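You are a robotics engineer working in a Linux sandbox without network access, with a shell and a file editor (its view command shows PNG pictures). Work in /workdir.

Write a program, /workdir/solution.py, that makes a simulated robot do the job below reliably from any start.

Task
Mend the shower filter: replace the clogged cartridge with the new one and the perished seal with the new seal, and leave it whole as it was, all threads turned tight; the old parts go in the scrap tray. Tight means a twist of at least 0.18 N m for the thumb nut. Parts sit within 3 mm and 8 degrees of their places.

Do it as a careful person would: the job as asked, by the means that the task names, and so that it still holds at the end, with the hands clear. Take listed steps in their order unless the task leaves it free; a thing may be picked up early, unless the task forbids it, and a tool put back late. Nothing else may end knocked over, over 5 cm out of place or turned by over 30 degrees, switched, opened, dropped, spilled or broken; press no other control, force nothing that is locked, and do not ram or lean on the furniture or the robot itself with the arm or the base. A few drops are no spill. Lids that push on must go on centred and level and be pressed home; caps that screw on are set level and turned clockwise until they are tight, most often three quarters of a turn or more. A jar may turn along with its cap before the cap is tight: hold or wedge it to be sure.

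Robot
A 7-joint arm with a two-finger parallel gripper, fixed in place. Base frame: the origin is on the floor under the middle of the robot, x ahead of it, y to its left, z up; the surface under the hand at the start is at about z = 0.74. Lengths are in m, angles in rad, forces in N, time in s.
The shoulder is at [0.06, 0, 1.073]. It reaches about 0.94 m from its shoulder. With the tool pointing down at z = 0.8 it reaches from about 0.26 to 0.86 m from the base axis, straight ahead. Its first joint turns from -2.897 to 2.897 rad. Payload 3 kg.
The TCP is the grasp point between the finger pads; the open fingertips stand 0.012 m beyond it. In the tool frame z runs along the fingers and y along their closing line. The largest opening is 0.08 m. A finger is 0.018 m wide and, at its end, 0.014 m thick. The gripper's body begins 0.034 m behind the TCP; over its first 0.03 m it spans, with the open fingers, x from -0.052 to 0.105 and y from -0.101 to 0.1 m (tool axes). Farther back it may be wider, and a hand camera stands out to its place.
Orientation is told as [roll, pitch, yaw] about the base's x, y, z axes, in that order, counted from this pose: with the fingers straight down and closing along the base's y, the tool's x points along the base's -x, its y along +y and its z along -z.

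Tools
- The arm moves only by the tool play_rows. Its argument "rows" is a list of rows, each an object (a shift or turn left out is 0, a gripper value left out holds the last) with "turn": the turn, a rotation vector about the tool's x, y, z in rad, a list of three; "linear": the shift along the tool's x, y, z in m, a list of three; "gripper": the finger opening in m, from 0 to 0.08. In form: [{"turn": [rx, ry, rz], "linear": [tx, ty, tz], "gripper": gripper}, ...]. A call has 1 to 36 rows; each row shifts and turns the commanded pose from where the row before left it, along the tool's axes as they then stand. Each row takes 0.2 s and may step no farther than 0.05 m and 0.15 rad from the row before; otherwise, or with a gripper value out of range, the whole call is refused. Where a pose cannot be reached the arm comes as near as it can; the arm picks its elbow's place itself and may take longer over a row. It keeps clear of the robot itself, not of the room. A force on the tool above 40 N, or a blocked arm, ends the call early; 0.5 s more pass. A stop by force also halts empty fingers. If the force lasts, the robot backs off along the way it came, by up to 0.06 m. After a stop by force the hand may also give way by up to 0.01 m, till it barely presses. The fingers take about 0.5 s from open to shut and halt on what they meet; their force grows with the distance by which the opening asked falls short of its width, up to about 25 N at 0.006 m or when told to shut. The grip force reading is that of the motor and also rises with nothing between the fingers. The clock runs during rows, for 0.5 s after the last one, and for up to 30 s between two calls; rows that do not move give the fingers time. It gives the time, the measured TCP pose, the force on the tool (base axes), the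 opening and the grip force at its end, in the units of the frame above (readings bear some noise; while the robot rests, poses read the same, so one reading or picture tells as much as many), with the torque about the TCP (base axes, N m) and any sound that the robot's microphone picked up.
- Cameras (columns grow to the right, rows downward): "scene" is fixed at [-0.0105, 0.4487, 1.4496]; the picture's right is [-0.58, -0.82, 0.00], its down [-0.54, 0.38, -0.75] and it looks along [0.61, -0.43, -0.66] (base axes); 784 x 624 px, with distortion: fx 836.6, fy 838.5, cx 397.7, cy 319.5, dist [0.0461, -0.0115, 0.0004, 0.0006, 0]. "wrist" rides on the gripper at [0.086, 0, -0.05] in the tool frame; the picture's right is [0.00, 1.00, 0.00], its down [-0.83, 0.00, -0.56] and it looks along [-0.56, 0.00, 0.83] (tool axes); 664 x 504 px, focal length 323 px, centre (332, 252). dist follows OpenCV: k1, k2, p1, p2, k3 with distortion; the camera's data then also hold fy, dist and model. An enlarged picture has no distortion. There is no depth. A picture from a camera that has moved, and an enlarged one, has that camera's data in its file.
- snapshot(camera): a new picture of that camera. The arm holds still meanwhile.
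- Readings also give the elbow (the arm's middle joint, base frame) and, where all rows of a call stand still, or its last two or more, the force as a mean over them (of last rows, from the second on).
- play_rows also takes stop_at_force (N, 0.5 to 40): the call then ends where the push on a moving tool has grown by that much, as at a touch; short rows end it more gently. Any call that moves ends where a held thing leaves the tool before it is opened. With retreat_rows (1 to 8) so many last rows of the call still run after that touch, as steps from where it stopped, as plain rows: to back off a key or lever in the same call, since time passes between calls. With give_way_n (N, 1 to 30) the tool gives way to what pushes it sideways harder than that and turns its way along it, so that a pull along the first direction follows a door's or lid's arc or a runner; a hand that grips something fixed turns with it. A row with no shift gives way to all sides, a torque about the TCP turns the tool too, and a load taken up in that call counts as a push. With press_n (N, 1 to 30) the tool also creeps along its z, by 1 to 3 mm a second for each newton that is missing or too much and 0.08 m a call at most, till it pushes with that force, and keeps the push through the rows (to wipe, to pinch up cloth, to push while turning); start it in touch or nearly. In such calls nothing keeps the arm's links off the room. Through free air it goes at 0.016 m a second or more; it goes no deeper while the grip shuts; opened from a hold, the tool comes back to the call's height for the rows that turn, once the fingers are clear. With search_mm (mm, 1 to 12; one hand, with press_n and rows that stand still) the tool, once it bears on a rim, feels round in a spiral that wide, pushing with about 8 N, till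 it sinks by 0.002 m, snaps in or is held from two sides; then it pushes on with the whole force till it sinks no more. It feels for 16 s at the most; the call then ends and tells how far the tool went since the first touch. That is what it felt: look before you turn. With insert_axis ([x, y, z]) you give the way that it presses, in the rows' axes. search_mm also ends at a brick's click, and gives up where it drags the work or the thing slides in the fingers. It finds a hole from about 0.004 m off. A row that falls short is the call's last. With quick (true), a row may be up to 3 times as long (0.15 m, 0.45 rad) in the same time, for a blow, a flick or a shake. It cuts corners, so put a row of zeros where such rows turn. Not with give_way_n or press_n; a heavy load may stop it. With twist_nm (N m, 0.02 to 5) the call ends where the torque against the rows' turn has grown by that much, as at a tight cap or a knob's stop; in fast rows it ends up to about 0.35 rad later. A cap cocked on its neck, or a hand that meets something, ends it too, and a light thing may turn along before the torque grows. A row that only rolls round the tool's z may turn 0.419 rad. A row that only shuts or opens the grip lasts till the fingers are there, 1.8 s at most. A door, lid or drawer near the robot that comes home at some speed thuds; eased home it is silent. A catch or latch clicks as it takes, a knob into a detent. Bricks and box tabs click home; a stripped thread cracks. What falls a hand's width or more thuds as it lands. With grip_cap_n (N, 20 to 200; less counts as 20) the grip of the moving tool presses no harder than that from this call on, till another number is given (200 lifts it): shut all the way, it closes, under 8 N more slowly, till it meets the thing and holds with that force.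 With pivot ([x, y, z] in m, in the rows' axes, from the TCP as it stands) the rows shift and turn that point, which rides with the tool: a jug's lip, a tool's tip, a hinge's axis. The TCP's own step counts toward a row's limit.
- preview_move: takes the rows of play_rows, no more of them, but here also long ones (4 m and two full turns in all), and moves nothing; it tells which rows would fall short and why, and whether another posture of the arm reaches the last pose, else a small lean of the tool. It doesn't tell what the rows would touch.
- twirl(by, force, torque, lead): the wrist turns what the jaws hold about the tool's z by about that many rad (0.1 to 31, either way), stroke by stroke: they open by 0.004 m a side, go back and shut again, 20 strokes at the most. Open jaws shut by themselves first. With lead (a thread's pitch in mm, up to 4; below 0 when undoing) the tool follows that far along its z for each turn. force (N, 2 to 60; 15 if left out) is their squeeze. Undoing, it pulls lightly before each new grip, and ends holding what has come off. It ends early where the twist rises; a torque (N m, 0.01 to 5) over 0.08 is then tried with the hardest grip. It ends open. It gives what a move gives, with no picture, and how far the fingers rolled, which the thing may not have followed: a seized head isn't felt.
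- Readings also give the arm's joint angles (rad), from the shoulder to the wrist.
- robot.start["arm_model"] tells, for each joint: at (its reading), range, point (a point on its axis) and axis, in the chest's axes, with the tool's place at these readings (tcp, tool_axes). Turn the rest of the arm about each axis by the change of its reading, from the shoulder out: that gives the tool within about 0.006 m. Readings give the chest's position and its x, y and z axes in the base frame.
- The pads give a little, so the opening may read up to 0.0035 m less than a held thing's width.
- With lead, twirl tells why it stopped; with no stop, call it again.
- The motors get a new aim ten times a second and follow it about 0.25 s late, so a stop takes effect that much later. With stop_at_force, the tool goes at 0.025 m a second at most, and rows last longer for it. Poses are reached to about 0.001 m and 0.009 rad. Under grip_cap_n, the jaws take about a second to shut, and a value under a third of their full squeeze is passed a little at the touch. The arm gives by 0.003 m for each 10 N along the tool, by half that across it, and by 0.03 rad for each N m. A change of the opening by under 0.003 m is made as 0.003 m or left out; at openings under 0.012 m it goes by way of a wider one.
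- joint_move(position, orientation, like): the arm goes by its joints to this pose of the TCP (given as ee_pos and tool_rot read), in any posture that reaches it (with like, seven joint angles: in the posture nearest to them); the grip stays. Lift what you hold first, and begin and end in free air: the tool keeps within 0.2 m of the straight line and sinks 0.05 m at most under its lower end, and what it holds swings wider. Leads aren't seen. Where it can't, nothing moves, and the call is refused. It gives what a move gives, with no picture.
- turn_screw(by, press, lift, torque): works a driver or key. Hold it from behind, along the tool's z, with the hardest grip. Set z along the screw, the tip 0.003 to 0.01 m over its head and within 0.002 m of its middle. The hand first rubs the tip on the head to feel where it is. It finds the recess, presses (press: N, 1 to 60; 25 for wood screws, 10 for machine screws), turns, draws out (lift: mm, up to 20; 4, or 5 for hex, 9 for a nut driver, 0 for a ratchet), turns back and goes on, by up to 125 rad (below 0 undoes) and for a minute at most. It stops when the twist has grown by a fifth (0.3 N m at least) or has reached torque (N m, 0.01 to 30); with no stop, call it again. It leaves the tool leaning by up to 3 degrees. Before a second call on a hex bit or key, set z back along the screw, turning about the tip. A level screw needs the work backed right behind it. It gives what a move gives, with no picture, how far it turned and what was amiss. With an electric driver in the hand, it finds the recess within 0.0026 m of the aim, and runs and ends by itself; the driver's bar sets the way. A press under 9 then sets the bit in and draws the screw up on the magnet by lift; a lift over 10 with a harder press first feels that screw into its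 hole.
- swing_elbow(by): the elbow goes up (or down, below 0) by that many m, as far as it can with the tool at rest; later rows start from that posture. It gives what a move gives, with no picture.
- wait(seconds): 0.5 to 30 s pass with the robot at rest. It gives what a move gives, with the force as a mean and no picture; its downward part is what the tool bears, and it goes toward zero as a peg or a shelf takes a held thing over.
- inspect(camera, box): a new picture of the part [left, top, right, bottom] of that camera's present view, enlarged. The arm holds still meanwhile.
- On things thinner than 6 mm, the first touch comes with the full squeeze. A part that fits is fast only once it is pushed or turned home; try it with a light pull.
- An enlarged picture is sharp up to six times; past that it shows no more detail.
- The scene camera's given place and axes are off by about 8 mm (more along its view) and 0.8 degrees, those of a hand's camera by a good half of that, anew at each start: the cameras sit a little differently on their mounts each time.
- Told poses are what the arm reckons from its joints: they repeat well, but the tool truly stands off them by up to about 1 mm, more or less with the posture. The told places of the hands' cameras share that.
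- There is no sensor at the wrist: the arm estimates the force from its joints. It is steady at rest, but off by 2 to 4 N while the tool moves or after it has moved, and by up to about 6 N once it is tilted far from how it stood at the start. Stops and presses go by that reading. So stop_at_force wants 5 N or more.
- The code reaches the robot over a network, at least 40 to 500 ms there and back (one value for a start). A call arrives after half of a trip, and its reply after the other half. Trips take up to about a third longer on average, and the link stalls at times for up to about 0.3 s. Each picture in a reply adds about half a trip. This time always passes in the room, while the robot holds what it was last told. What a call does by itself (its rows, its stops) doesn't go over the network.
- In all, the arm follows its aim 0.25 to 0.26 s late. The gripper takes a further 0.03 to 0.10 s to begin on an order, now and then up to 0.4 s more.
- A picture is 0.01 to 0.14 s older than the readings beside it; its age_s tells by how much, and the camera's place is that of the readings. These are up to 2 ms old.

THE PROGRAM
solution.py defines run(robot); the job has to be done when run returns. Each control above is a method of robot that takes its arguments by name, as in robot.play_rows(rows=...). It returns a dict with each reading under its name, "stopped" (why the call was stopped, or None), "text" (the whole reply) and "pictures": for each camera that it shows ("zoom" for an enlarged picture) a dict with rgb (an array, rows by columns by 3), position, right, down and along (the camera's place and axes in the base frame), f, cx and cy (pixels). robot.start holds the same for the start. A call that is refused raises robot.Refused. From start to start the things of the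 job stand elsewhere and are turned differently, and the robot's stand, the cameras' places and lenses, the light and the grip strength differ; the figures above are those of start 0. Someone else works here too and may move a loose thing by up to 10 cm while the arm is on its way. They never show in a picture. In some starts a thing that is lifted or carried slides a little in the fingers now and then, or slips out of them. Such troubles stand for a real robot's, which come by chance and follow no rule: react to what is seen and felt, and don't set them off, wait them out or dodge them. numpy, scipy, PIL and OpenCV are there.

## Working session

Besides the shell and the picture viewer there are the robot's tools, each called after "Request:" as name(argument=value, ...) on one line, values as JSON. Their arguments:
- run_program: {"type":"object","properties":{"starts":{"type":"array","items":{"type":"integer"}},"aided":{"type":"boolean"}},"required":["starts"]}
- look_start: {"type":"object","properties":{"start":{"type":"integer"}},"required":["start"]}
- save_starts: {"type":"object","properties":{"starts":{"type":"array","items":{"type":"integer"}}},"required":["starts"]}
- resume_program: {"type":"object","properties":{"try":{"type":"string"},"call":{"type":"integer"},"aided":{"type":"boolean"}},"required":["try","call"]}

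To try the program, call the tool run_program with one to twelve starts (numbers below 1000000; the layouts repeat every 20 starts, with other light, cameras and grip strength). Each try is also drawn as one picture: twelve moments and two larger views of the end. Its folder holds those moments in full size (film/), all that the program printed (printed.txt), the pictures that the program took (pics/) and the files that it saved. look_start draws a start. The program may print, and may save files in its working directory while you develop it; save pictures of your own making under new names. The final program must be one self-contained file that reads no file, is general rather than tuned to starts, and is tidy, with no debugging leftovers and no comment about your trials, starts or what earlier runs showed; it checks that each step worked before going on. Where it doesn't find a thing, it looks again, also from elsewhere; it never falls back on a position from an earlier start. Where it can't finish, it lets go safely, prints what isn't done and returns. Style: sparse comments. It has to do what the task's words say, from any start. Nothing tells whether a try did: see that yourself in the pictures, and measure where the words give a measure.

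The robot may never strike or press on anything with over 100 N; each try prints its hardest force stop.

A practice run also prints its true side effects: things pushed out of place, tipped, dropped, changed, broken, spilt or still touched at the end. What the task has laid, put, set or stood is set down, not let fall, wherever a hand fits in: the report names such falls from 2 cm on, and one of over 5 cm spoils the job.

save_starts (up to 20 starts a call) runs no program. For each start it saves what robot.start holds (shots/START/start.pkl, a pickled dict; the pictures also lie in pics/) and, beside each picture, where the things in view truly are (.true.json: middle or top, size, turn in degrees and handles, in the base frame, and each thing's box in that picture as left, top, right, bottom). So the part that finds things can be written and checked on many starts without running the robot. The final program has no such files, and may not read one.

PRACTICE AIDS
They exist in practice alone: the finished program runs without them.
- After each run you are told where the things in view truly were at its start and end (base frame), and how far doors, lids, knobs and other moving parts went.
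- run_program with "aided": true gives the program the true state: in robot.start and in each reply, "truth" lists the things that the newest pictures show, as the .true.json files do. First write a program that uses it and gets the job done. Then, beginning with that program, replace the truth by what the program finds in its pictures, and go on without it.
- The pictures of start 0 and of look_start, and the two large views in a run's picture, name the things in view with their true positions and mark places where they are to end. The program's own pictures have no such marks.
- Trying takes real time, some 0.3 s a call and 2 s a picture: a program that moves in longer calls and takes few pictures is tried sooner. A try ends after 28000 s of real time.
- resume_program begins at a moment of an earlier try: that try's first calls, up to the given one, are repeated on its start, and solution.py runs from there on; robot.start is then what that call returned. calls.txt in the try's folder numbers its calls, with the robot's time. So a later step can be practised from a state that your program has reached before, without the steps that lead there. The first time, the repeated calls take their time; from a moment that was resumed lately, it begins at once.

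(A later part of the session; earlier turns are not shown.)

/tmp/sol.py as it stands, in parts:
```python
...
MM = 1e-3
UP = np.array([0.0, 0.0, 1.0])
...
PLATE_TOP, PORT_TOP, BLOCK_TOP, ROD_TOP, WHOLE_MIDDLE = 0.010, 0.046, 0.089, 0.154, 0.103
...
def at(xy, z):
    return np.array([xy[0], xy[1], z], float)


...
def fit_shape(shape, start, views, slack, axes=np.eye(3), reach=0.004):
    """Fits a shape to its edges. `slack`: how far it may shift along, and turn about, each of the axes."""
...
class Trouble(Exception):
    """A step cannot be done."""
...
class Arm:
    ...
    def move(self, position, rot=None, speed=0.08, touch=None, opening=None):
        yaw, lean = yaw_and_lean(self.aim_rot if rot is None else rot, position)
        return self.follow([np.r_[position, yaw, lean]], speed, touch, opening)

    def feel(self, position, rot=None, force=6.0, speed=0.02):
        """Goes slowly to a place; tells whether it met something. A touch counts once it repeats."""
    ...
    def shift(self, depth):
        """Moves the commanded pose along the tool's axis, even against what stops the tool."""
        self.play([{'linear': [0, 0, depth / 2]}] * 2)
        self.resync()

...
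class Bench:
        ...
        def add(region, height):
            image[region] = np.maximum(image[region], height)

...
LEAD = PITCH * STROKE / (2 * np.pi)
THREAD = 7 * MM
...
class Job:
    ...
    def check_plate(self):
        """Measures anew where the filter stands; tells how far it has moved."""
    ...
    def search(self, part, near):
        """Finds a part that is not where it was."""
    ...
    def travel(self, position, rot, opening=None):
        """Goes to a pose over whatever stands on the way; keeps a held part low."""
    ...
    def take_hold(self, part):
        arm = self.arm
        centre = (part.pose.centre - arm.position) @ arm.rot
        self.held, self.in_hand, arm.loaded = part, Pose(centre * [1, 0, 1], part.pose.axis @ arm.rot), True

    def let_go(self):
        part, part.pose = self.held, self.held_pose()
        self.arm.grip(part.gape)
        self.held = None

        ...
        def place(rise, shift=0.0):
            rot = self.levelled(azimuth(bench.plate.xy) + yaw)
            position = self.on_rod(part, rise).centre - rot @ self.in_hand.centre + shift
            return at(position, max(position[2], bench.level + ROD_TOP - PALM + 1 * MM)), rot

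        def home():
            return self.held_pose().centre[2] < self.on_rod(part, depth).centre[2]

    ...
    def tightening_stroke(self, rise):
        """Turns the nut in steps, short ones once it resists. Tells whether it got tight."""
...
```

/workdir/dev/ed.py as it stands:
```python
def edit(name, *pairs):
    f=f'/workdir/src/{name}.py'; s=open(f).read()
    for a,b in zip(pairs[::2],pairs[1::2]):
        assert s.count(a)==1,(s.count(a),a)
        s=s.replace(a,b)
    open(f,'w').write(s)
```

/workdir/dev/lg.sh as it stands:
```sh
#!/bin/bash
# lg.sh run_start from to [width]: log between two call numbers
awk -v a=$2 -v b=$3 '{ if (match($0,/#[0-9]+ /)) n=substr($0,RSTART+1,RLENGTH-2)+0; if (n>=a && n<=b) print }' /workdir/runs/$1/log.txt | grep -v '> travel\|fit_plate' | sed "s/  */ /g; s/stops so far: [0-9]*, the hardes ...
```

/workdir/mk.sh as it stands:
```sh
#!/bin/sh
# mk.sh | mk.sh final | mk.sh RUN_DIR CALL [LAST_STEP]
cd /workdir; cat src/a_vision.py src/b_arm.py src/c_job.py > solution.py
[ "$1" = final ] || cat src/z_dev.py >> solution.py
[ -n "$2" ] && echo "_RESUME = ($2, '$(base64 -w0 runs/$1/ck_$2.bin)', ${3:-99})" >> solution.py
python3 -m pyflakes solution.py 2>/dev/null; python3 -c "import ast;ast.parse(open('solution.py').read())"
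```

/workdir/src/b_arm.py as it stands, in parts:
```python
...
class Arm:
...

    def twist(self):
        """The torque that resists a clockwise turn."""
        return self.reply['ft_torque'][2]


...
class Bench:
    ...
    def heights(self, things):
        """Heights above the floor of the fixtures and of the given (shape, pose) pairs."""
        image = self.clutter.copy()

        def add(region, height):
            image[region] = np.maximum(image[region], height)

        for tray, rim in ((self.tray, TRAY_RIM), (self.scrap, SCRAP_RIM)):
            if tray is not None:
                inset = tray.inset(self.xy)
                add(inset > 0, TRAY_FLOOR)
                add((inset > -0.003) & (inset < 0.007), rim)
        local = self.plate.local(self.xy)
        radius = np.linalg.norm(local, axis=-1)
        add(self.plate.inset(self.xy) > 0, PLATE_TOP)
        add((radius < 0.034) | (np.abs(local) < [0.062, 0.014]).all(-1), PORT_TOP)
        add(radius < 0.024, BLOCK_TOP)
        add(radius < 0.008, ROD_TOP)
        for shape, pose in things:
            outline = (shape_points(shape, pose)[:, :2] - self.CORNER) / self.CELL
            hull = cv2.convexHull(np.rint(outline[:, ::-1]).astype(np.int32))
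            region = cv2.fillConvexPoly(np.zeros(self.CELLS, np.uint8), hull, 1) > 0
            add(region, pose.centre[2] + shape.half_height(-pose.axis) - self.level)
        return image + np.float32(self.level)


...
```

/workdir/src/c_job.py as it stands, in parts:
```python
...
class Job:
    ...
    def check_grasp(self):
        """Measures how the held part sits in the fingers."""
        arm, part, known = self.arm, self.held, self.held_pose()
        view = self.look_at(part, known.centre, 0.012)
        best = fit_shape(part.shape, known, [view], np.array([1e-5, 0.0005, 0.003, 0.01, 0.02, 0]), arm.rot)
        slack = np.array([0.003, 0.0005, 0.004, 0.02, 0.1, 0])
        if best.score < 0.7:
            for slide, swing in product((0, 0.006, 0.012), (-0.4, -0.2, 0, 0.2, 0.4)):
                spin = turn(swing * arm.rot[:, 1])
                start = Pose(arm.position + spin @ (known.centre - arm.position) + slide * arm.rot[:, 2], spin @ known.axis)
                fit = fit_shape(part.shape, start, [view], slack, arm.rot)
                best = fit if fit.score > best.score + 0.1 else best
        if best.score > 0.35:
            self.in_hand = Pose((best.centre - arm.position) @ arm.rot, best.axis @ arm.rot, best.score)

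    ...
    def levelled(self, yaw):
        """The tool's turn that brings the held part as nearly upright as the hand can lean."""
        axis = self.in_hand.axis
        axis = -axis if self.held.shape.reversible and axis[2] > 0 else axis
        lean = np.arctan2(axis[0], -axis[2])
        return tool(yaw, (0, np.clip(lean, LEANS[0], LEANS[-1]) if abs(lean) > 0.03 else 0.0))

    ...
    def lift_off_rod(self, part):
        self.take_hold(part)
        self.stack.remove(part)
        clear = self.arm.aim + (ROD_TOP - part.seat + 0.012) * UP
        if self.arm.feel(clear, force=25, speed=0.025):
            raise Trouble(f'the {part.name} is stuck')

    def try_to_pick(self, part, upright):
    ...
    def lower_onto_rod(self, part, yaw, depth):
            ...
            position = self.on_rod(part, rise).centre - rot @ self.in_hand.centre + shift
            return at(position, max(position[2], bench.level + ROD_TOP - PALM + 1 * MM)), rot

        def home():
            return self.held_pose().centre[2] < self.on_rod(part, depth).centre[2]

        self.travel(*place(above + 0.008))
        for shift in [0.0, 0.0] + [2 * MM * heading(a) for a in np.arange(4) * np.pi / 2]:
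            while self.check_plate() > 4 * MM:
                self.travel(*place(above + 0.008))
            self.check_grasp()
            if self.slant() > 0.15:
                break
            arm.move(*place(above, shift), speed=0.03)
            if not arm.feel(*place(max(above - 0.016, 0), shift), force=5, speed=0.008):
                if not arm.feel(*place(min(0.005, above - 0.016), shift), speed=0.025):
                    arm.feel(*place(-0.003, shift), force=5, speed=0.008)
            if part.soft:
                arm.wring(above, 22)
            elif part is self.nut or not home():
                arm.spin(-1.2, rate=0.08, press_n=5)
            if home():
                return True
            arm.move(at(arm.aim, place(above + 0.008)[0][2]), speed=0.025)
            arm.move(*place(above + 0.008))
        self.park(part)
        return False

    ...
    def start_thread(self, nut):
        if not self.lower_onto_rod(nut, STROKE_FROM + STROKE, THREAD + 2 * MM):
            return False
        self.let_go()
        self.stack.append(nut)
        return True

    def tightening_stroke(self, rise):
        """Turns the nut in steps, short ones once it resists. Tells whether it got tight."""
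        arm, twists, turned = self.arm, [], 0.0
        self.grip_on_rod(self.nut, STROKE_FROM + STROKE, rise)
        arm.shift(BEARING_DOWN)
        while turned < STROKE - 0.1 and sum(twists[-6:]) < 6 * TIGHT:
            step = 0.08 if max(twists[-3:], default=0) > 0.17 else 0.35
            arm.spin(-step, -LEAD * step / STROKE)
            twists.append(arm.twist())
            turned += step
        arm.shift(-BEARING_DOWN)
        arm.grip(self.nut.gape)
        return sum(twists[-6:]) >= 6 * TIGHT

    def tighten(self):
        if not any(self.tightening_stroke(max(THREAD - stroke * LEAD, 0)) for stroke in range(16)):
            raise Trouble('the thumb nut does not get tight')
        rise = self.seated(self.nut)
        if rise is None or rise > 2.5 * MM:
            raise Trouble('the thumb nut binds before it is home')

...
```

```bash
cd /workdir && for s in 2 3 4; do echo == $s; awk '/tightening_stroke\(/{printf "\nS: "} /> tightening_stroke/{f=1} /< tightening_stroke/{f=0} f&&/#[0-9]+ /&&/Tz=/{match($0,/Tz=[-0-9.]+/); t=substr($0,RSTART+3,RLENGTH-3); match($0,/ g=[-0-9.]+/); g=substr($0,RSTART+3,RLENGTH-3); if (g>10) printf "%s ", t} END{print "g",g}' runs/028_start$s/log.txt; grep -m1 -o 'g=[2-9][0-9]\.[0-9]' runs/028_start$s/log.txt; done
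```

```text
== 2

S: 0.12 0.09 0.06 0.07 0.07 0.04 -0.13 -0.01 0.05 -0.06 0.08 -0.02 -0.01 -0.08 -0.08 
S: 0.02 0.0 0.02 0.11 0.03 -0.02 0.0 -0.04 0.13 0.05 -0.01 -0.05 0.02 -0.01 -0.03 
S: -0.02 -0.01 -0.14 0.04 -0.08 0.13 0.0 0.04 0.07 0.06 0.0 0.01 0.04 0.01 0.05 
S: -0.03 -0.05 -0.03 -0.06 0.14 0.01 0.04 0.11 -0.08 -0.01 0.03 -0.03 -0.08 0.0 0.01 
S: -0.11 -0.11 0.0 0.08 -0.02 -0.01 0.06 -0.1 0.02 -0.03 -0.07 0.02 -0.1 0.03 0.03 
S: 0.03 0.02 -0.05 -0.03 0.0 -0.04 -0.09 -0.1 -0.05 -0.02 -0.11 0.04 -0.05 -0.15 -0.13 
S: 0.0 0.02 -0.1 -0.02 0.01 -0.02 -0.09 -0.07 0.11 -0.07 0.01 0.05 -0.08 -0.11 -0.1 
S: -0.03 -0.06 0.0 -0.05 0.06 0.02 -0.06 0.05 0.11 0.01 0.02 -0.04 0.04 -0.09 -0.07 
S: -0.01 -0.03 -0.11 -0.07 0.02 -0.01 0.06 -0.03 -0.08 0.05 0.09 -0.02 0.22 0.24 0.12 0.49 0.67 0.04 g 0.2
g=37.2
== 3

S: -0.12 -0.15 -0.16 0.04 -0.16 -0.13 -0.08 -0.18 -0.15 -0.08 -0.17 -0.11 -0.14 -0.07 -0.1 
S: -0.08 -0.09 0.03 -0.16 -0.03 -0.11 0.03 -0.04 -0.06 -0.1 -0.01 -0.17 -0.1 -0.11 -0.13 
S: -0.08 -0.08 0.02 -0.1 -0.04 0.01 -0.11 -0.26 -0.17 -0.26 -0.14 -0.06 -0.13 0.02 -0.08 
S: 0.0 -0.01 -0.15 -0.04 0.02 -0.07 -0.01 -0.03 -0.13 -0.09 0.01 -0.02 -0.09 -0.06 -0.04 
S: -0.06 -0.06 -0.05 -0.05 -0.04 -0.02 -0.1 0.01 0.0 0.0 0.0 -0.05 0.0 -0.15 -0.15 
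S: 0.03 0.05 -0.09 -0.08 -0.07 -0.15 0.06 -0.15 -0.13 0.16 -0.14 -0.11 -0.04 -0.15 -0.16 
S: -0.16 -0.17 -0.15 -0.13 -0.23 0.05 -0.15 -0.02 -0.17 -0.08 0.12 0.07 0.01 -0.01 -0.01 
S: -0.07 -0.09 0.03 -0.03 -0.05 -0.03 -0.02 -0.12 -0.18 -0.02 -0.08 -0.1 -0.01 0.0 -0.03 
S: -0.01 0.02 0.02 0.04 -0.15 -0.14 -0.08 0.08 -0.1 -0.18 -0.03 -0.07 0.14 0.56 0.02 
S: 0.13 0.06 0.35 0.28 0.14 0.46 0.41 0.02 g 0.0
g=41.9
== 4

S: -0.04 -0.04 -0.04 0.0 0.01 -0.11 -0.03 -0.03 -0.02 -0.05 0.03 -0.12 0.0 -0.02 -0.02 
S: -0.02 -0.02 -0.19 0.03 -0.04 -0.08 0.04 0.01 -0.07 0.02 -0.09 -0.02 -0.02 -0.02 -0.03 
S: -0.04 -0.05 0.0 -0.03 0.02 0.0 0.0 -0.01 0.05 -0.02 -0.09 -0.08 0.01 0.0 0.09 
S: -0.01 -0.01 0.03 0.04 0.04 0.02 0.0 0.01 0.02 -0.03 -0.06 0.05 -0.03 0.05 0.02 
S: -0.02 -0.02 -0.09 0.01 -0.03 0.03 0.07 -0.08 0.02 -0.04 -0.13 -0.07 0.04 -0.03 -0.03 
S: -0.01 -0.01 -0.03 0.0 -0.01 0.0 -0.03 -0.01 0.05 -0.01 0.02 -0.04 0.01 -0.02 0.0 
S: -0.14 -0.14 0.09 0.02 -0.04 -0.15 0.06 -0.03 -0.12 -0.04 -0.04 0.09 -0.05 -0.01 -0.01 
S: -0.09 -0.09 -0.07 0.0 0.01 -0.04 0.06 -0.02 -0.09 -0.14 -0.06 -0.09 -0.09 -0.1 -0.09 
S: -0.02 0.04 -0.03 -0.03 -0.02 0.05 0.05 -0.07 -0.02 -0.01 -0.11 0.19 0.18 0.5 0.48 0.44 0.34 g 0.1
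g=25.4
```

```bash
cd /workdir && grep -n 'check_scrap\|find_trays\|> discard\|< discard' runs/028_start4/log.txt | cut -c1-220; ls runs/028_start4
```

```text
27:  < find_trays([v3,v5,v7,v9,v11,v13]) = True R([0.5703 0.4073] 120.0) TRUE [0.569, 0.408, 0.754] yaw-59.0 tilt0 [0.74, 0.768] @15
150:  > discard(perished seal)
154:    < check_scrap() = 0.0025 R([0.5678 0.4073] 120.0) TRUE [0.569, 0.408, 0.754] yaw-59.0 tilt0 [0.74, 0.768] @95
163:  < discard = True 
217:  > discard(clogged cartridge)
221:    < check_scrap() = 0.0000 R([0.5678 0.4073] 123.0) TRUE [0.569, 0.408, 0.754] yaw-59.0 tilt0 [0.74, 0.768] @128
230:  < discard = True 
calls.txt
ck_0.bin
ck_101.bin
ck_118.bin
ck_134.bin
ck_156.bin
ck_205.bin
ck_21.bin
ck_238.bin
ck_85.bin
film
film.png
log.txt
pics
printed.txt
solution.py
state.pkl
```

```bash
cd /workdir && dev/lg.sh 028_start4 84 101 230; echo ...; dev/lg.sh 028_start4 118 136 230
```

```text
 #84 5r t=179.8 p=[0.4261,0.06,0.7989] r=[-0.001,0.005,0.141] F=[-0.3,-0.5,-1.0] Tz=-0.07 o=0.0455 g=0.0
 #85 inspect {'camera': 'wrist','box': [204,192,458,385]}
 < refine(thumb nut,P([0.4259 0.06 0.7507] ax[0. 0. 1.] s0.00),[v85]) = P([0.4275 0.06 0.751 ] ax[0. 0. 1.] s0.91) TRUE [0.427,0.06,0.75] yaw145.0 tilt0 [0.74,0.761] @85
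 < park = True 
CHECKPOINT 85 2
> bring(perished seal,_,_,False)
 > pick(perished seal,False)
 > try_to_pick(perished seal,False)
 < plan_grasp(perished seal,False) = [[0.5593 0.1305 0.8847],rot[0.23 0. 0. ],0.0380] 
 #86 9r t=183.4 p=[0.4258,0.0595,0.9266] r=[0.0,0.005,0.141] F=[0.3,-0.1,-2.0] Tz=-0.04 o=0.0455 g=0.0
 #87 8r t=185.9 p=[0.5591,0.1312,0.9305] r=[-0.002,-0.004,0.236] F=[-0.1,0.0,0.2] Tz=-0.07 o=0.0377 g=0.0
 #88 snapshot {'camera': 'wrist'}
 < check_plate() = 0.0001 R([0.5594 0.1306] 126.5) TRUE [0.558,0.131,0.817] yaw-53.0 tilt0 [0.74,0.894] @88
 #89 2r t=188.0 p=[0.5595,0.1306,0.9304] r=[0.0,-0.003,0.232] F=[0.1,0.0,0.3] Tz=-0.02 o=0.0377 g=0.1
 #90 10r {saf: 6.0} t=191.0 p=[0.5594,0.1305,0.885] r=[0.0,-0.003,0.232] F=[0.7,-1.0,-0.1] Tz=0.02 o=0.0377 g=0.1
 #91 2r t=192.7 p=[0.5593,0.1304,0.885] r=[0.0,-0.003,0.232] F=[0.6,-0.9,-0.2] Tz=0.02 o=0.0217 g=26.2
 > lift_off_rod(perished seal)
 #92 8r {saf: 25} t=195.3 p=[0.5594,0.1308,0.9203] r=[0.0,-0.003,0.232] F=[-0.2,-1.0,0.0] Tz=-0.02 o=0.0217 g=25.8
 < try_to_pick = True 
 #93 inspect {'camera': 'wrist','box': [223,291,438,454]}
 < check_grasp() = None in_hand P([-0.0001 -0.0001 0.0089] ax[-0.01 -0.01 -1. ] s0.93) world P([0.5596 0.1308 0.9114] ax[ 0.01 -0. 1. ] s0.00) TRUE [0.559,0.131,0.911] yaw-53.0 tilt0 [0.906,0.915] @93
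 > discard(perished seal)
 #94 30r t=203.2 p=[0.5756,0.3989,0.8132] r=[0.0,-0.002,0.608] F=[0.8,-0.7,-1.4] Tz=-0.03 o=0.0217 g=25.7
 #95 snapshot {'camera': 'wrist'}
 < check_scrap() = 0.0025 R([0.5678 0.4073] 120.0) TRUE [0.569,0.408,0.754] yaw-59.0 tilt0 [0.74,0.768] @95
 #96 inspect {'camera': 'wrist','box': [222,291,438,456]}
 < check_grasp() = None in_hand P([-0.0001 -0.0003 0.0093] ax[-0.01 -0. -1. ] s0.65) world P([0.5759 0.3987 0.8039] ax[0.01 0. 1. ] s0.00) TRUE [0.575,0.398,0.803] yaw-32.0 tilt0 [0.799,0.808] @96
 > set_down([0.5751 0.3986 0.7582],rot[0.61 0. 0. ])
 #97 10r {saf: 8} t=208.0 p=[0.5752,0.3993,0.7659] r=[0.0,-0.002,0.608] F=[-0.9,-0.3,-0.4] Tz=0.04 o=0.0217 g=25.8
 #98 10r {saf: 5} t=210.6 p=[0.5758,0.399,0.7584] r=[0.0,-0.002,0.608] F=[-0.6,-1.0,0.0] Tz=-0.03 o=0.0217 g=26.0 stopped in row 8: the force on the tool changed by as much as was asked; the commanded pose now lies on the ro
 #99 2r t=211.9 p=[0.5753,0.399,0.7593] r=[0.0,-0.002,0.608] F=[-0.2,0.0,-1.4] Tz=-0.05 o=0.0217 g=25.9
 #100 7r {saf: 5} t=213.7 p=[0.5752,0.3989,0.7581] r=[0.0,-0.002,0.608] F=[-0.7,-0.7,-0.9] Tz=-0.07 o=0.0217 g=25.6 stopped in row 4: the force on the tool changed by as much as was asked; the commanded pose now lies on the ro
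 #101 2r t=215.2 p=[0.5752,0.3989,0.7582] r=[0.0,-0.002,0.599] F=[-0.5,-0.8,-1.3] Tz=-0.05 o=0.0377 g=0.2
 < discard = True 
CHECKPOINT 101 3
> bring(cover,_,_,False)
 > pick(cover,False)
 > try_to_pick(cover,False)
 < plan_grasp(cover,False) = [[0.5594 0.1306 0.8652],rot[0.23 0. 0. ],0.0720] 
...
 #118 inspect {'camera': 'wrist','box': [136,96,523,389]}
 < refine(cover,P([0.455 0.2698 0.7832] ax[0. 0. 1.] s0.00),[v118]) = P([0.4542 0.2695 0.7834] ax[0. 0. 1.] s0.78) TRUE [0.453,0.269,0.783] yaw-36.0 tilt0 [0.74,0.826] @118
 < park = True 
CHECKPOINT 118 4
> bring(clogged cartridge,_,_,False)
 > pick(clogged cartridge,False)
 > try_to_pick(clogged cartridge,False)
 < plan_grasp(clogged cartridge,False) = [[0.5593 0.1307 0.8647],rot[0.23 0. 0. ],0.0580] 
 #119 5r t=255.8 p=[0.4547,0.2704,0.9256] r=[0.002,0.0,0.531] F=[0.4,-0.7,-1.7] Tz=-0.12 o=0.0716 g=0.1
 #120 9r t=258.6 p=[0.5598,0.1313,0.9084] r=[-0.002,0.004,0.237] F=[0.1,-0.7,-0.4] Tz=-0.06 o=0.0577 g=0.1
 #121 snapshot {'camera': 'wrist'}
 < check_plate() = 0.0002 R([0.5593 0.1308] 126.5) TRUE [0.558,0.131,0.817] yaw-53.0 tilt0 [0.74,0.894] @121
 #122 2r t=260.7 p=[0.5596,0.1314,0.9098] r=[-0.002,0.002,0.229] F=[0.7,-0.8,-1.4] Tz=-0.04 o=0.0577 g=0.1
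 #123 10r {saf: 6.0} t=263.7 p=[0.5597,0.1317,0.8648] r=[-0.002,0.004,0.229] F=[-0.1,-0.5,-0.4] Tz=0.05 o=0.0577 g=0.0
 #124 2r t=265.2 p=[0.5597,0.1314,0.8644] r=[0.0,0.004,0.227] F=[-0.3,-0.6,-0.3] Tz=0.02 o=0.0432 g=26.0
 > lift_off_rod(clogged cartridge)
 #125 16r {saf: 25} t=269.4 p=[0.5597,0.1302,0.9412] r=[-0.002,0.004,0.227] F=[0.1,-0.1,-0.8] Tz=-0.04 o=0.0432 g=25.8
 < try_to_pick = True 
 #126 inspect {'camera': 'wrist','box': [165,225,495,475]}
 < check_grasp() = None in_hand P([-0.0005 0.0006 0.0172] ax[ 0.01 0. -1. ] s0.88) world P([0.56 0.1309 0.924 ] ax[-0.01 0. 1. ] s0.00) TRUE [0.559,0.13,0.924] yaw-52.0 tilt0 [0.906,0.942] @126
 > discard(clogged cartridge)
 #127 32r t=278.0 p=[0.5475,0.4419,0.8358] r=[-0.004,-0.009,0.679] F=[0.6,-0.7,-1.1] Tz=-0.12 o=0.0432 g=26.2
 #128 snapshot {'camera': 'wrist'}
 < check_scrap() = 0.0000 R([0.5678 0.4073] 123.0) TRUE [0.569,0.408,0.754] yaw-59.0 tilt0 [0.74,0.768] @128
 #129 inspect {'camera': 'wrist','box': [168,227,497,477]}
 < check_grasp() = None in_hand P([-0.0005 -0.0003 0.0172] ax[ 0.02 0. -1. ] s0.78) world P([0.5482 0.4421 0.8186] ax[-0.02 -0.01 1. ] s0.00) TRUE [0.547,0.441,0.818] yaw-27.0 tilt1 [0.8,0.837] @129
 > set_down([0.5477 0.4411 0.7799],rot[0.68 0. 0. ])
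 #130 10r {saf: 8} t=282.4 p=[0.5475,0.442,0.7887] r=[0.0,0.0,0.679] F=[-0.1,-0.3,-0.7] Tz=-0.04 o=0.0432 g=26.0
 #131 11r {saf: 5} t=285.3 p=[0.5473,0.4413,0.7795] r=[0.0,0.0,0.679] F=[0.6,-0.2,-0.1] Tz=0.08 o=0.0432 g=26.3 stopped in row 10: the force on the tool changed by as much as was asked; the commanded pose now lies on the r
 #132 2r t=286.8 p=[0.5475,0.4403,0.7815] r=[0.0,0.0,0.679] F=[0.7,0.1,-0.9] Tz=0.11 o=0.0432 g=25.8
 #133 6r {saf: 5} t=288.5 p=[0.5478,0.4403,0.7795] r=[0.0,0.0,0.679] F=[0.9,0.3,-0.4] Tz=0.05 o=0.0432 g=25.8 stopped in row 4: the force on the tool changed by as much as was asked; the commanded pose now lies on the ro
 #134 2r t=290.2 p=[0.5479,0.4403,0.7794] r=[0.0,0.0,0.679] F=[1.3,-0.1,-0.7] Tz=0.02 o=0.0583 g=0.1
 < discard = True 
CHECKPOINT 134 5
> bring(new cartridge,_,_)
 > pick(new cartridge,True)
 > try_to_pick(new cartridge,True)
 < plan_grasp(new cartridge,True) = [[ 0.5827 -0.0315 0.7797],rot[-0.05 0. 0. ],0.0580] 
 #135 26r t=296.5 p=[0.5828,-0.0305,0.8241] r=[0.004,-0.002,-0.052] F=[0.8,-0.5,0.3] Tz=0.01 o=0.0583 g=0.1
 #136 inspect {'camera': 'wrist','box': [182,156,474,378]}
 < refine(new cartridge,P([ 0.5827 -0.0315 0.7622] ax[0. 0. 1.] s0.86),[v136]) = P([ 0.583 -0.0311 0.7628] ax[0. 0. 1.] s0.79) TRUE [0.582,-0.031,0.762] yaw-89.0 tilt0 [0.744,0.78] @136
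```

View /workdir/runs/028_start4/film.png

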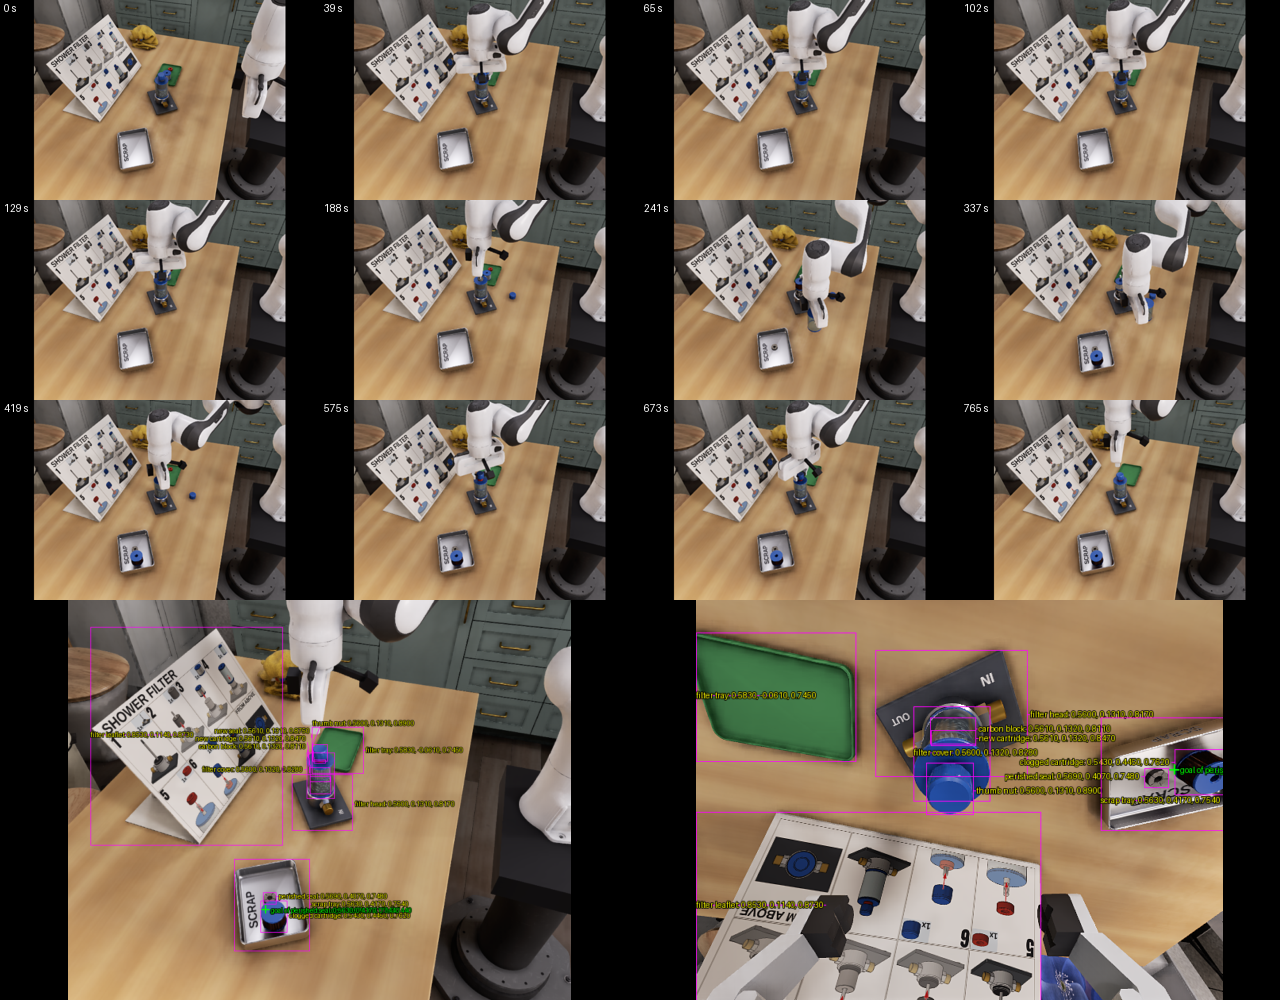

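```bash
cd /workdir && for r in runs/02[4-8]*; do [ -f $r/log.txt ] && awk -v r=$r '/#[0-9]+ /&&/Tz=/{match($0,/Tz=[-0-9.]+/); t=substr($0,RSTART+3,RLENGTH-3)+0; match($0,/ g=[-0-9.]+/); g=substr($0,RSTART+3,RLENGTH-3)+0; if (g<1){n++; s+=t; ss+=t*t; if(t<mn)mn=t; if(t>mx)mx=t}} END{if(n)printf "%s n=%d mean %.3f sd %.3f min %.2f max %.2f\n", r,n,s/n,sqrt(ss/n-(s/n)^2),mn,mx}' $r/log.txt; done; grep -h 'Tz=-0.4' runs/028_start1/log.txt | head -3 | cut -c1-200
```

```text
runs/027_start2 n=39 mean -0.012 sd 0.042 min -0.09 max 0.08
runs/028_start1 n=98 mean -0.168 sd 0.103 min -0.44 max 0.20
runs/028_start2 n=123 mean -0.003 sd 0.051 min -0.12 max 0.14
runs/028_start3 n=135 mean -0.049 sd 0.086 min -0.26 max 0.17
runs/028_start4 n=136 mean -0.033 sd 0.054 min -0.15 max 0.15
  #59 15r  t=106.8 p=[0.5964, 0.2158, 0.8987] r=[-0.003, 0.005, -3.13] F=[2.6, -0.2, 0.5] Tz=-0.4 o=0.0306 g=25.8
        #189 6r  t=335.6 p=[0.6713, -0.0626, 0.7774] r=[-0.002, 0.003, -1.098] F=[-2.2, 0.3, 1.1] Tz=-0.41 o=0.0216 g=3.4
      #244 16r {'press_n': 5} t=423.5 p=[0.5946, 0.2128, 0.9067] r=[0.037, -0.012, 1.936] F=[-1.5, -1.5, 5.1] Tz=-0.48 o=0.0306 g=26.0
```

```bash
cd /workdir && n=$(grep -n '> start_thread' runs/028_start3/log.txt | head -1 | cut -d: -f1); sed -n "$n,+40p" runs/028_start3/log.txt | grep -v fit_plate | sed 's/  */ /g; s/, /,/g' | cut -c1-210
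```

```text
 > start_thread(thumb nut)
 > lower_onto_rod(thumb nut,2.8000,0.0090)
 > travel([0.6663 0.0826 0.9238],rot[2.92 0. 0. ])
 #241 34r t=406.3 p=[0.6649,0.0816,0.9241] r=[0.002,0.003,2.911] F=[-3.1,0.4,0.8] Tz=-0.13 o=0.0304 g=41.7
 #242 snapshot {'camera': 'wrist'}
 < check_plate() = 0.0008 R([0.6653 0.0827] 99.9) TRUE [0.665,0.082,0.817] yaw-80.0 tilt0 [0.74,0.894] @242
 #243 inspect {'camera': 'wrist','box': [189,286,473,502]}
 < check_grasp() = None in_hand P([-0.0002 -0.0005 0.004 ] ax[ 0.07 0.01 -1. ] s0.74) world P([0.6649 0.0821 0.9201] ax[ 0.06 -0.02 1. ] s0.00) TRUE [0.666,0.081,0.92] yaw154.0 tilt0 [0.909,0.93] @243
 #244 3r t=407.8 p=[0.6648,0.0818,0.9182] r=[-0.005,0.073,2.92] F=[-3.1,1.5,2.3] Tz=-0.03 o=0.0304 g=42.2
 #245 11r {'stop_at_force': 5} t=410.2 p=[0.6647,0.0819,0.9078] r=[-0.005,0.073,2.92] F=[-1.7,-1.0,3.2] Tz=-0.04 o=0.0304 g=42.1 stopped in row 9: the force on the tool changed by as much as was asked; the comm
 #246 2r t=411.2 p=[0.6647,0.082,0.909] r=[-0.005,0.073,2.92] F=[-0.9,-0.9,2.6] Tz=-0.03 o=0.0304 g=42.4
 #247 6r {'stop_at_force': 5} t=412.7 p=[0.6644,0.082,0.9065] r=[0.003,0.064,2.929] F=[-3.6,3.1,2.0] Tz=-0.19 o=0.0304 g=41.7 stopped in row 5: the force on the tool changed by as much as was asked; the command
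 #248 2r t=413.7 p=[0.6647,0.0822,0.9087] r=[0.003,0.066,2.929] F=[0.0,1.9,1.3] Tz=-0.17 o=0.0304 g=41.8
 #249 5r {'stop_at_force': 5} t=414.9 p=[0.6645,0.082,0.9072] r=[0.003,0.066,2.929] F=[-0.6,1.7,1.9] Tz=-0.15 o=0.0304 g=41.7 stopped in row 3: the force on the tool changed by as much as was asked; the command
 #250 16r {'press_n': 5} t=418.7 p=[0.6654,0.0825,0.9021] r=[-0.044,0.028,1.719] F=[-1.6,1.5,5.9] Tz=-0.12 o=0.0307 g=42.5
 < lower_onto_rod = True 
 #251 2r t=420.3 p=[0.6654,0.0825,0.9021] r=[-0.04,0.028,1.718] F=[-0.9,0.3,0.7] Tz=-0.13 o=0.0455 g=0.1
 < start_thread = True 
> tighten()
 > tightening_stroke(0.0070)
 > grip_on_rod(thumb nut,2.8000,0.0070)
 #252 4r t=421.7 p=[0.6652,0.0821,0.9004] r=[0.005,0.068,2.93] F=[-1.9,-0.2,1.1] Tz=-0.03 o=0.0455 g=0.0
 #253 snapshot {'camera': 'wrist'}
 < check_plate() = 0.0008 R([0.666 0.0824] 99.3) TRUE [0.666,0.081,0.817] yaw-81.0 tilt0 [0.74,0.894] @253
 #254 2r {'stop_at_force': 8} t=422.9 p=[0.666,0.0825,0.9014] r=[-0.005,0.0,2.925] F=[0.2,1.3,0.8] Tz=-0.12 o=0.0455 g=0.0
 #255 2r t=424.1 p=[0.6657,0.0821,0.9011] r=[-0.005,-0.002,2.925] F=[-0.1,-0.1,0.9] Tz=-0.12 o=0.031 g=41.8
 #256 2r t=425.1 p=[0.6657,0.0821,0.9011] r=[-0.005,0.0,2.923] F=[-4.8,-0.1,12.4] Tz=-0.15 o=0.031 g=42.5
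 #257 1r t=425.9 p=[0.6657,0.0821,0.901] r=[-0.004,0.002,2.574] F=[-6.9,-1.7,12.1] Tz=-0.16 o=0.031 g=42.2
 #258 1r t=426.6 p=[0.6657,0.0821,0.9009] r=[-0.004,0.0,2.227] F=[-7.9,0.3,12.5] Tz=0.04 o=0.0307 g=42.5
 #259 1r t=427.4 p=[0.6656,0.0817,0.9008] r=[-0.003,-0.002,1.875] F=[-5.8,-1.2,12.2] Tz=-0.16 o=0.0307 g=42.1
 #260 1r t=428.2 p=[0.6655,0.0817,0.9007] r=[-0.003,-0.002,1.52] F=[-6.3,-2.8,13.4] Tz=-0.13 o=0.0307 g=41.5
 #261 1r t=429.0 p=[0.6655,0.0817,0.9006] r=[0.0,-0.002,1.176] F=[-5.8,-2.0,13.8] Tz=-0.08 o=0.0307 g=42.2
 #262 1r t=429.8 p=[0.6654,0.0817,0.9005] r=[0.0,-0.004,0.822] F=[-8.1,-2.4,13.1] Tz=-0.18 o=0.0307 g=42.2
 #263 1r t=430.6 p=[0.6653,0.0818,0.9005] r=[0.0,-0.006,0.473] F=[-7.0,0.5,12.9] Tz=-0.15 o=0.0307 g=42.1
 #264 1r t=431.4 p=[0.6653,0.0819,0.9004] r=[0.002,-0.006,0.124] F=[-7.0,-0.8,12.9] Tz=-0.08 o=0.0307 g=41.9
 #265 1r t=432.2 p=[0.6653,0.0819,0.9003] r=[0.004,-0.002,-0.229] F=[-6.1,-0.8,14.9] Tz=-0.17 o=0.0307 g=42.4
 #266 1r t=433.0 p=[0.6655,0.082,0.9001] r=[0.003,-0.003,-0.579] F=[-4.4,-0.1,14.6] Tz=-0.11 o=0.0307 g=42.0
 #267 1r t=433.9 p=[0.6655,0.082,0.9] r=[0.005,0.0,-0.925] F=[-5.3,-1.0,15.4] Tz=-0.14 o=0.0307 g=42.0
 #268 1r t=434.8 p=[0.6656,0.082,0.8999] r=[0.003,0.0,-1.277] F=[-6.8,-1.9,14.6] Tz=-0.07 o=0.0307 g=41.5
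```

```bash
cd /workdir && python3 - <<'E'
import re,numpy as np
for r in ('028_start1','028_start3'):
    rows=[]
    for l in open(f'runs/{r}/log.txt'):
        m=re.search(r'#(\d+) .*t=([\d.]+) p=\[(.*?)\] r=\[(.*?)\] F=\[(.*?)\] Tz=([-\d.]+) o=([\d.]+) g=([-\d.]+)',l)
        if m and int(m[1])<(260 if r.endswith('1') else 999): rows.append((int(m[1]),float(m[4].split(',')[2]),float(m[6]),float(m[8]),*map(float,m[5].split(','))))
    a=np.array(rows); y=np.where(a[:,1]<-2,a[:,1]+6.28,a[:,1])
    print(r)
    for lo in np.arange(-1.5,3.5,0.75):
        k=(y>=lo)&(y<lo+.75)
        if k.sum(): print(f' yaw {lo:.2f} n{k.sum()} Tz {np.median(a[k,2]):.2f} sd {a[k,2].std():.2f}  Fz(open) {np.median(a[k&(a[:,3]<1),6]) if (k&(a[:,3]<1)).any() else 0:.1f}')
    print(' by time',[round(float(np.median(a[i:i+25,2])),2) for i in range(0,len(a),25)])
    k=a[:,3]<1; print(' Fz open pct',np.percentile(a[k,6],[2,10,50,90]))
E
```

```text
028_start1
 yaw -1.50 n42 Tz -0.17 sd 0.09  Fz(open) 1.1
 yaw -0.75 n7 Tz -0.14 sd 0.14  Fz(open) 1.0
 yaw 0.00 n107 Tz -0.16 sd 0.10  Fz(open) 1.2
 yaw 1.50 n5 Tz -0.14 sd 0.25  Fz(open) 0.4
 yaw 3.00 n32 Tz -0.17 sd 0.10  Fz(open) 1.1
 by time [-0.15, -0.18, -0.16, -0.17, -0.16, -0.13, -0.18, -0.1]
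 Fz open pct [-0.22  0.15  1.1   1.8 ]
028_start3
 yaw -1.50 n84 Tz -0.03 sd 0.10  Fz(open) 1.3
 yaw -0.75 n41 Tz -0.07 sd 0.09  Fz(open) 1.5
 yaw 0.00 n102 Tz -0.07 sd 0.08  Fz(open) 1.4
 yaw 0.75 n20 Tz -0.04 sd 0.09  Fz(open) -0.1
 yaw 1.50 n33 Tz -0.07 sd 0.07  Fz(open) 0.8
 yaw 2.25 n82 Tz -0.04 sd 0.12  Fz(open) 0.9
 yaw 3.00 n1 Tz 0.08 sd 0.00  Fz(open) 1.2
 by time [-0.01, 0.0, -0.03, -0.1, -0.02, -0.04, -0.08, -0.12, -0.08, -0.06, -0.05, -0.09, -0.05, -0.03, 0.06]
 Fz open pct [-0.1   0.14  1.2   2.5 ]
```

```bash
cd /workdir/dev && python3 - <<'E'
from ed import edit
edit('b_arm',
'''    def twist(self):
''','''    def weight(self):
        return -self.reply['force'][2]

    def held_down(self):
        """Pulls lightly; tells whether what the hand holds is fast."""
        for _ in range(5):
            self.shift(-1.5 * MM)
            if self.weight() > 5.5:
                self.shift(1.5 * MM)
                return True
        return False

    def twist(self):
''',
'add((inset > -0.003) & (inset < 0.007), rim)','add((inset > -0.003) & (inset < 0.007), rim + 3 * MM)')
edit('c_job',
'''        best = fit_shape(part.shape, known, [view], np.array([1e-5, 0.0005, 0.003, 0.01, 0.02, 0]), arm.rot)
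''','''        sideways = 0 if part is self.old_seal else 0.003
        best = fit_shape(part.shape, known, [view], np.array([sideways, 0.0005, 0.003, 0.01, 0, 0]), arm.rot)
''',
'if abs(lean) > 0.03 else 0.0','if abs(lean) > 0.05 else 0.0',
'''        self.take_hold(part)
        self.stack.remove(part)
        clear = self.arm.aim + (ROD_TOP - part.seat + 0.012) * UP
        if self.arm.feel(clear, force=25, speed=0.025):
            raise Trouble(f'the {part.name} is stuck')
''','''        arm, start = self.arm, self.arm.aim
        self.take_hold(part)
        self.stack.remove(part)
        if arm.feel(start + (ROD_TOP - part.seat + 0.012) * UP, force=25, speed=0.025) or arm.weight() > 8:
            arm.move(start, speed=0.01)
            self.let_go()
            raise Trouble(f'the {part.name} is stuck')
''',
'''            while self.check_plate() > 4 * MM:
                self.travel(*place(above + 0.008))
''','''            if self.check_plate() > 4 * MM:
                self.travel(*place(above + 0.008))
                self.check_plate()
''',
'''            if home():
                return True
            arm.move(at(arm.aim''','''            if home() or arm.held_down():
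                return True
            arm.move(at(arm.aim''',
'THREAD + 2 * MM):','THREAD + 3 * MM):',
'''    def tightening_stroke(self, rise):
        """Turns the nut in steps, short ones once it resists. Tells whether it got tight."""
        arm, twists, turned = self.arm, [], 0.0
''','''    def tightening_stroke(self, rise, readings):
        """Turns the nut in steps, short ones once it resists. Tells whether it got tight.

        The twist counts from the median of all readings, most of which are of the nut running free."""
        arm, twists, turned = self.arm, [], 0.0
''',
'''            twists.append(arm.twist())
''','''            readings.append(arm.twist())
            twists.append(readings[-1] - np.median(readings))
''',
'''        if not any(self.tightening_stroke(max(THREAD - stroke * LEAD, 0)) for stroke in range(16)):
''','''        readings = []
        if not any(self.tightening_stroke(max(THREAD - stroke * LEAD, 0), readings) for stroke in range(16)):
''')
E
cd .. && ./mk.sh && grep -n 'tightening_stroke' src/z_dev.py
```

```text
63:           'tightening_stroke fit_seal start_thread recover unscrew tighten withdraw travel grip_on_rod lift_off_rod').split():
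```

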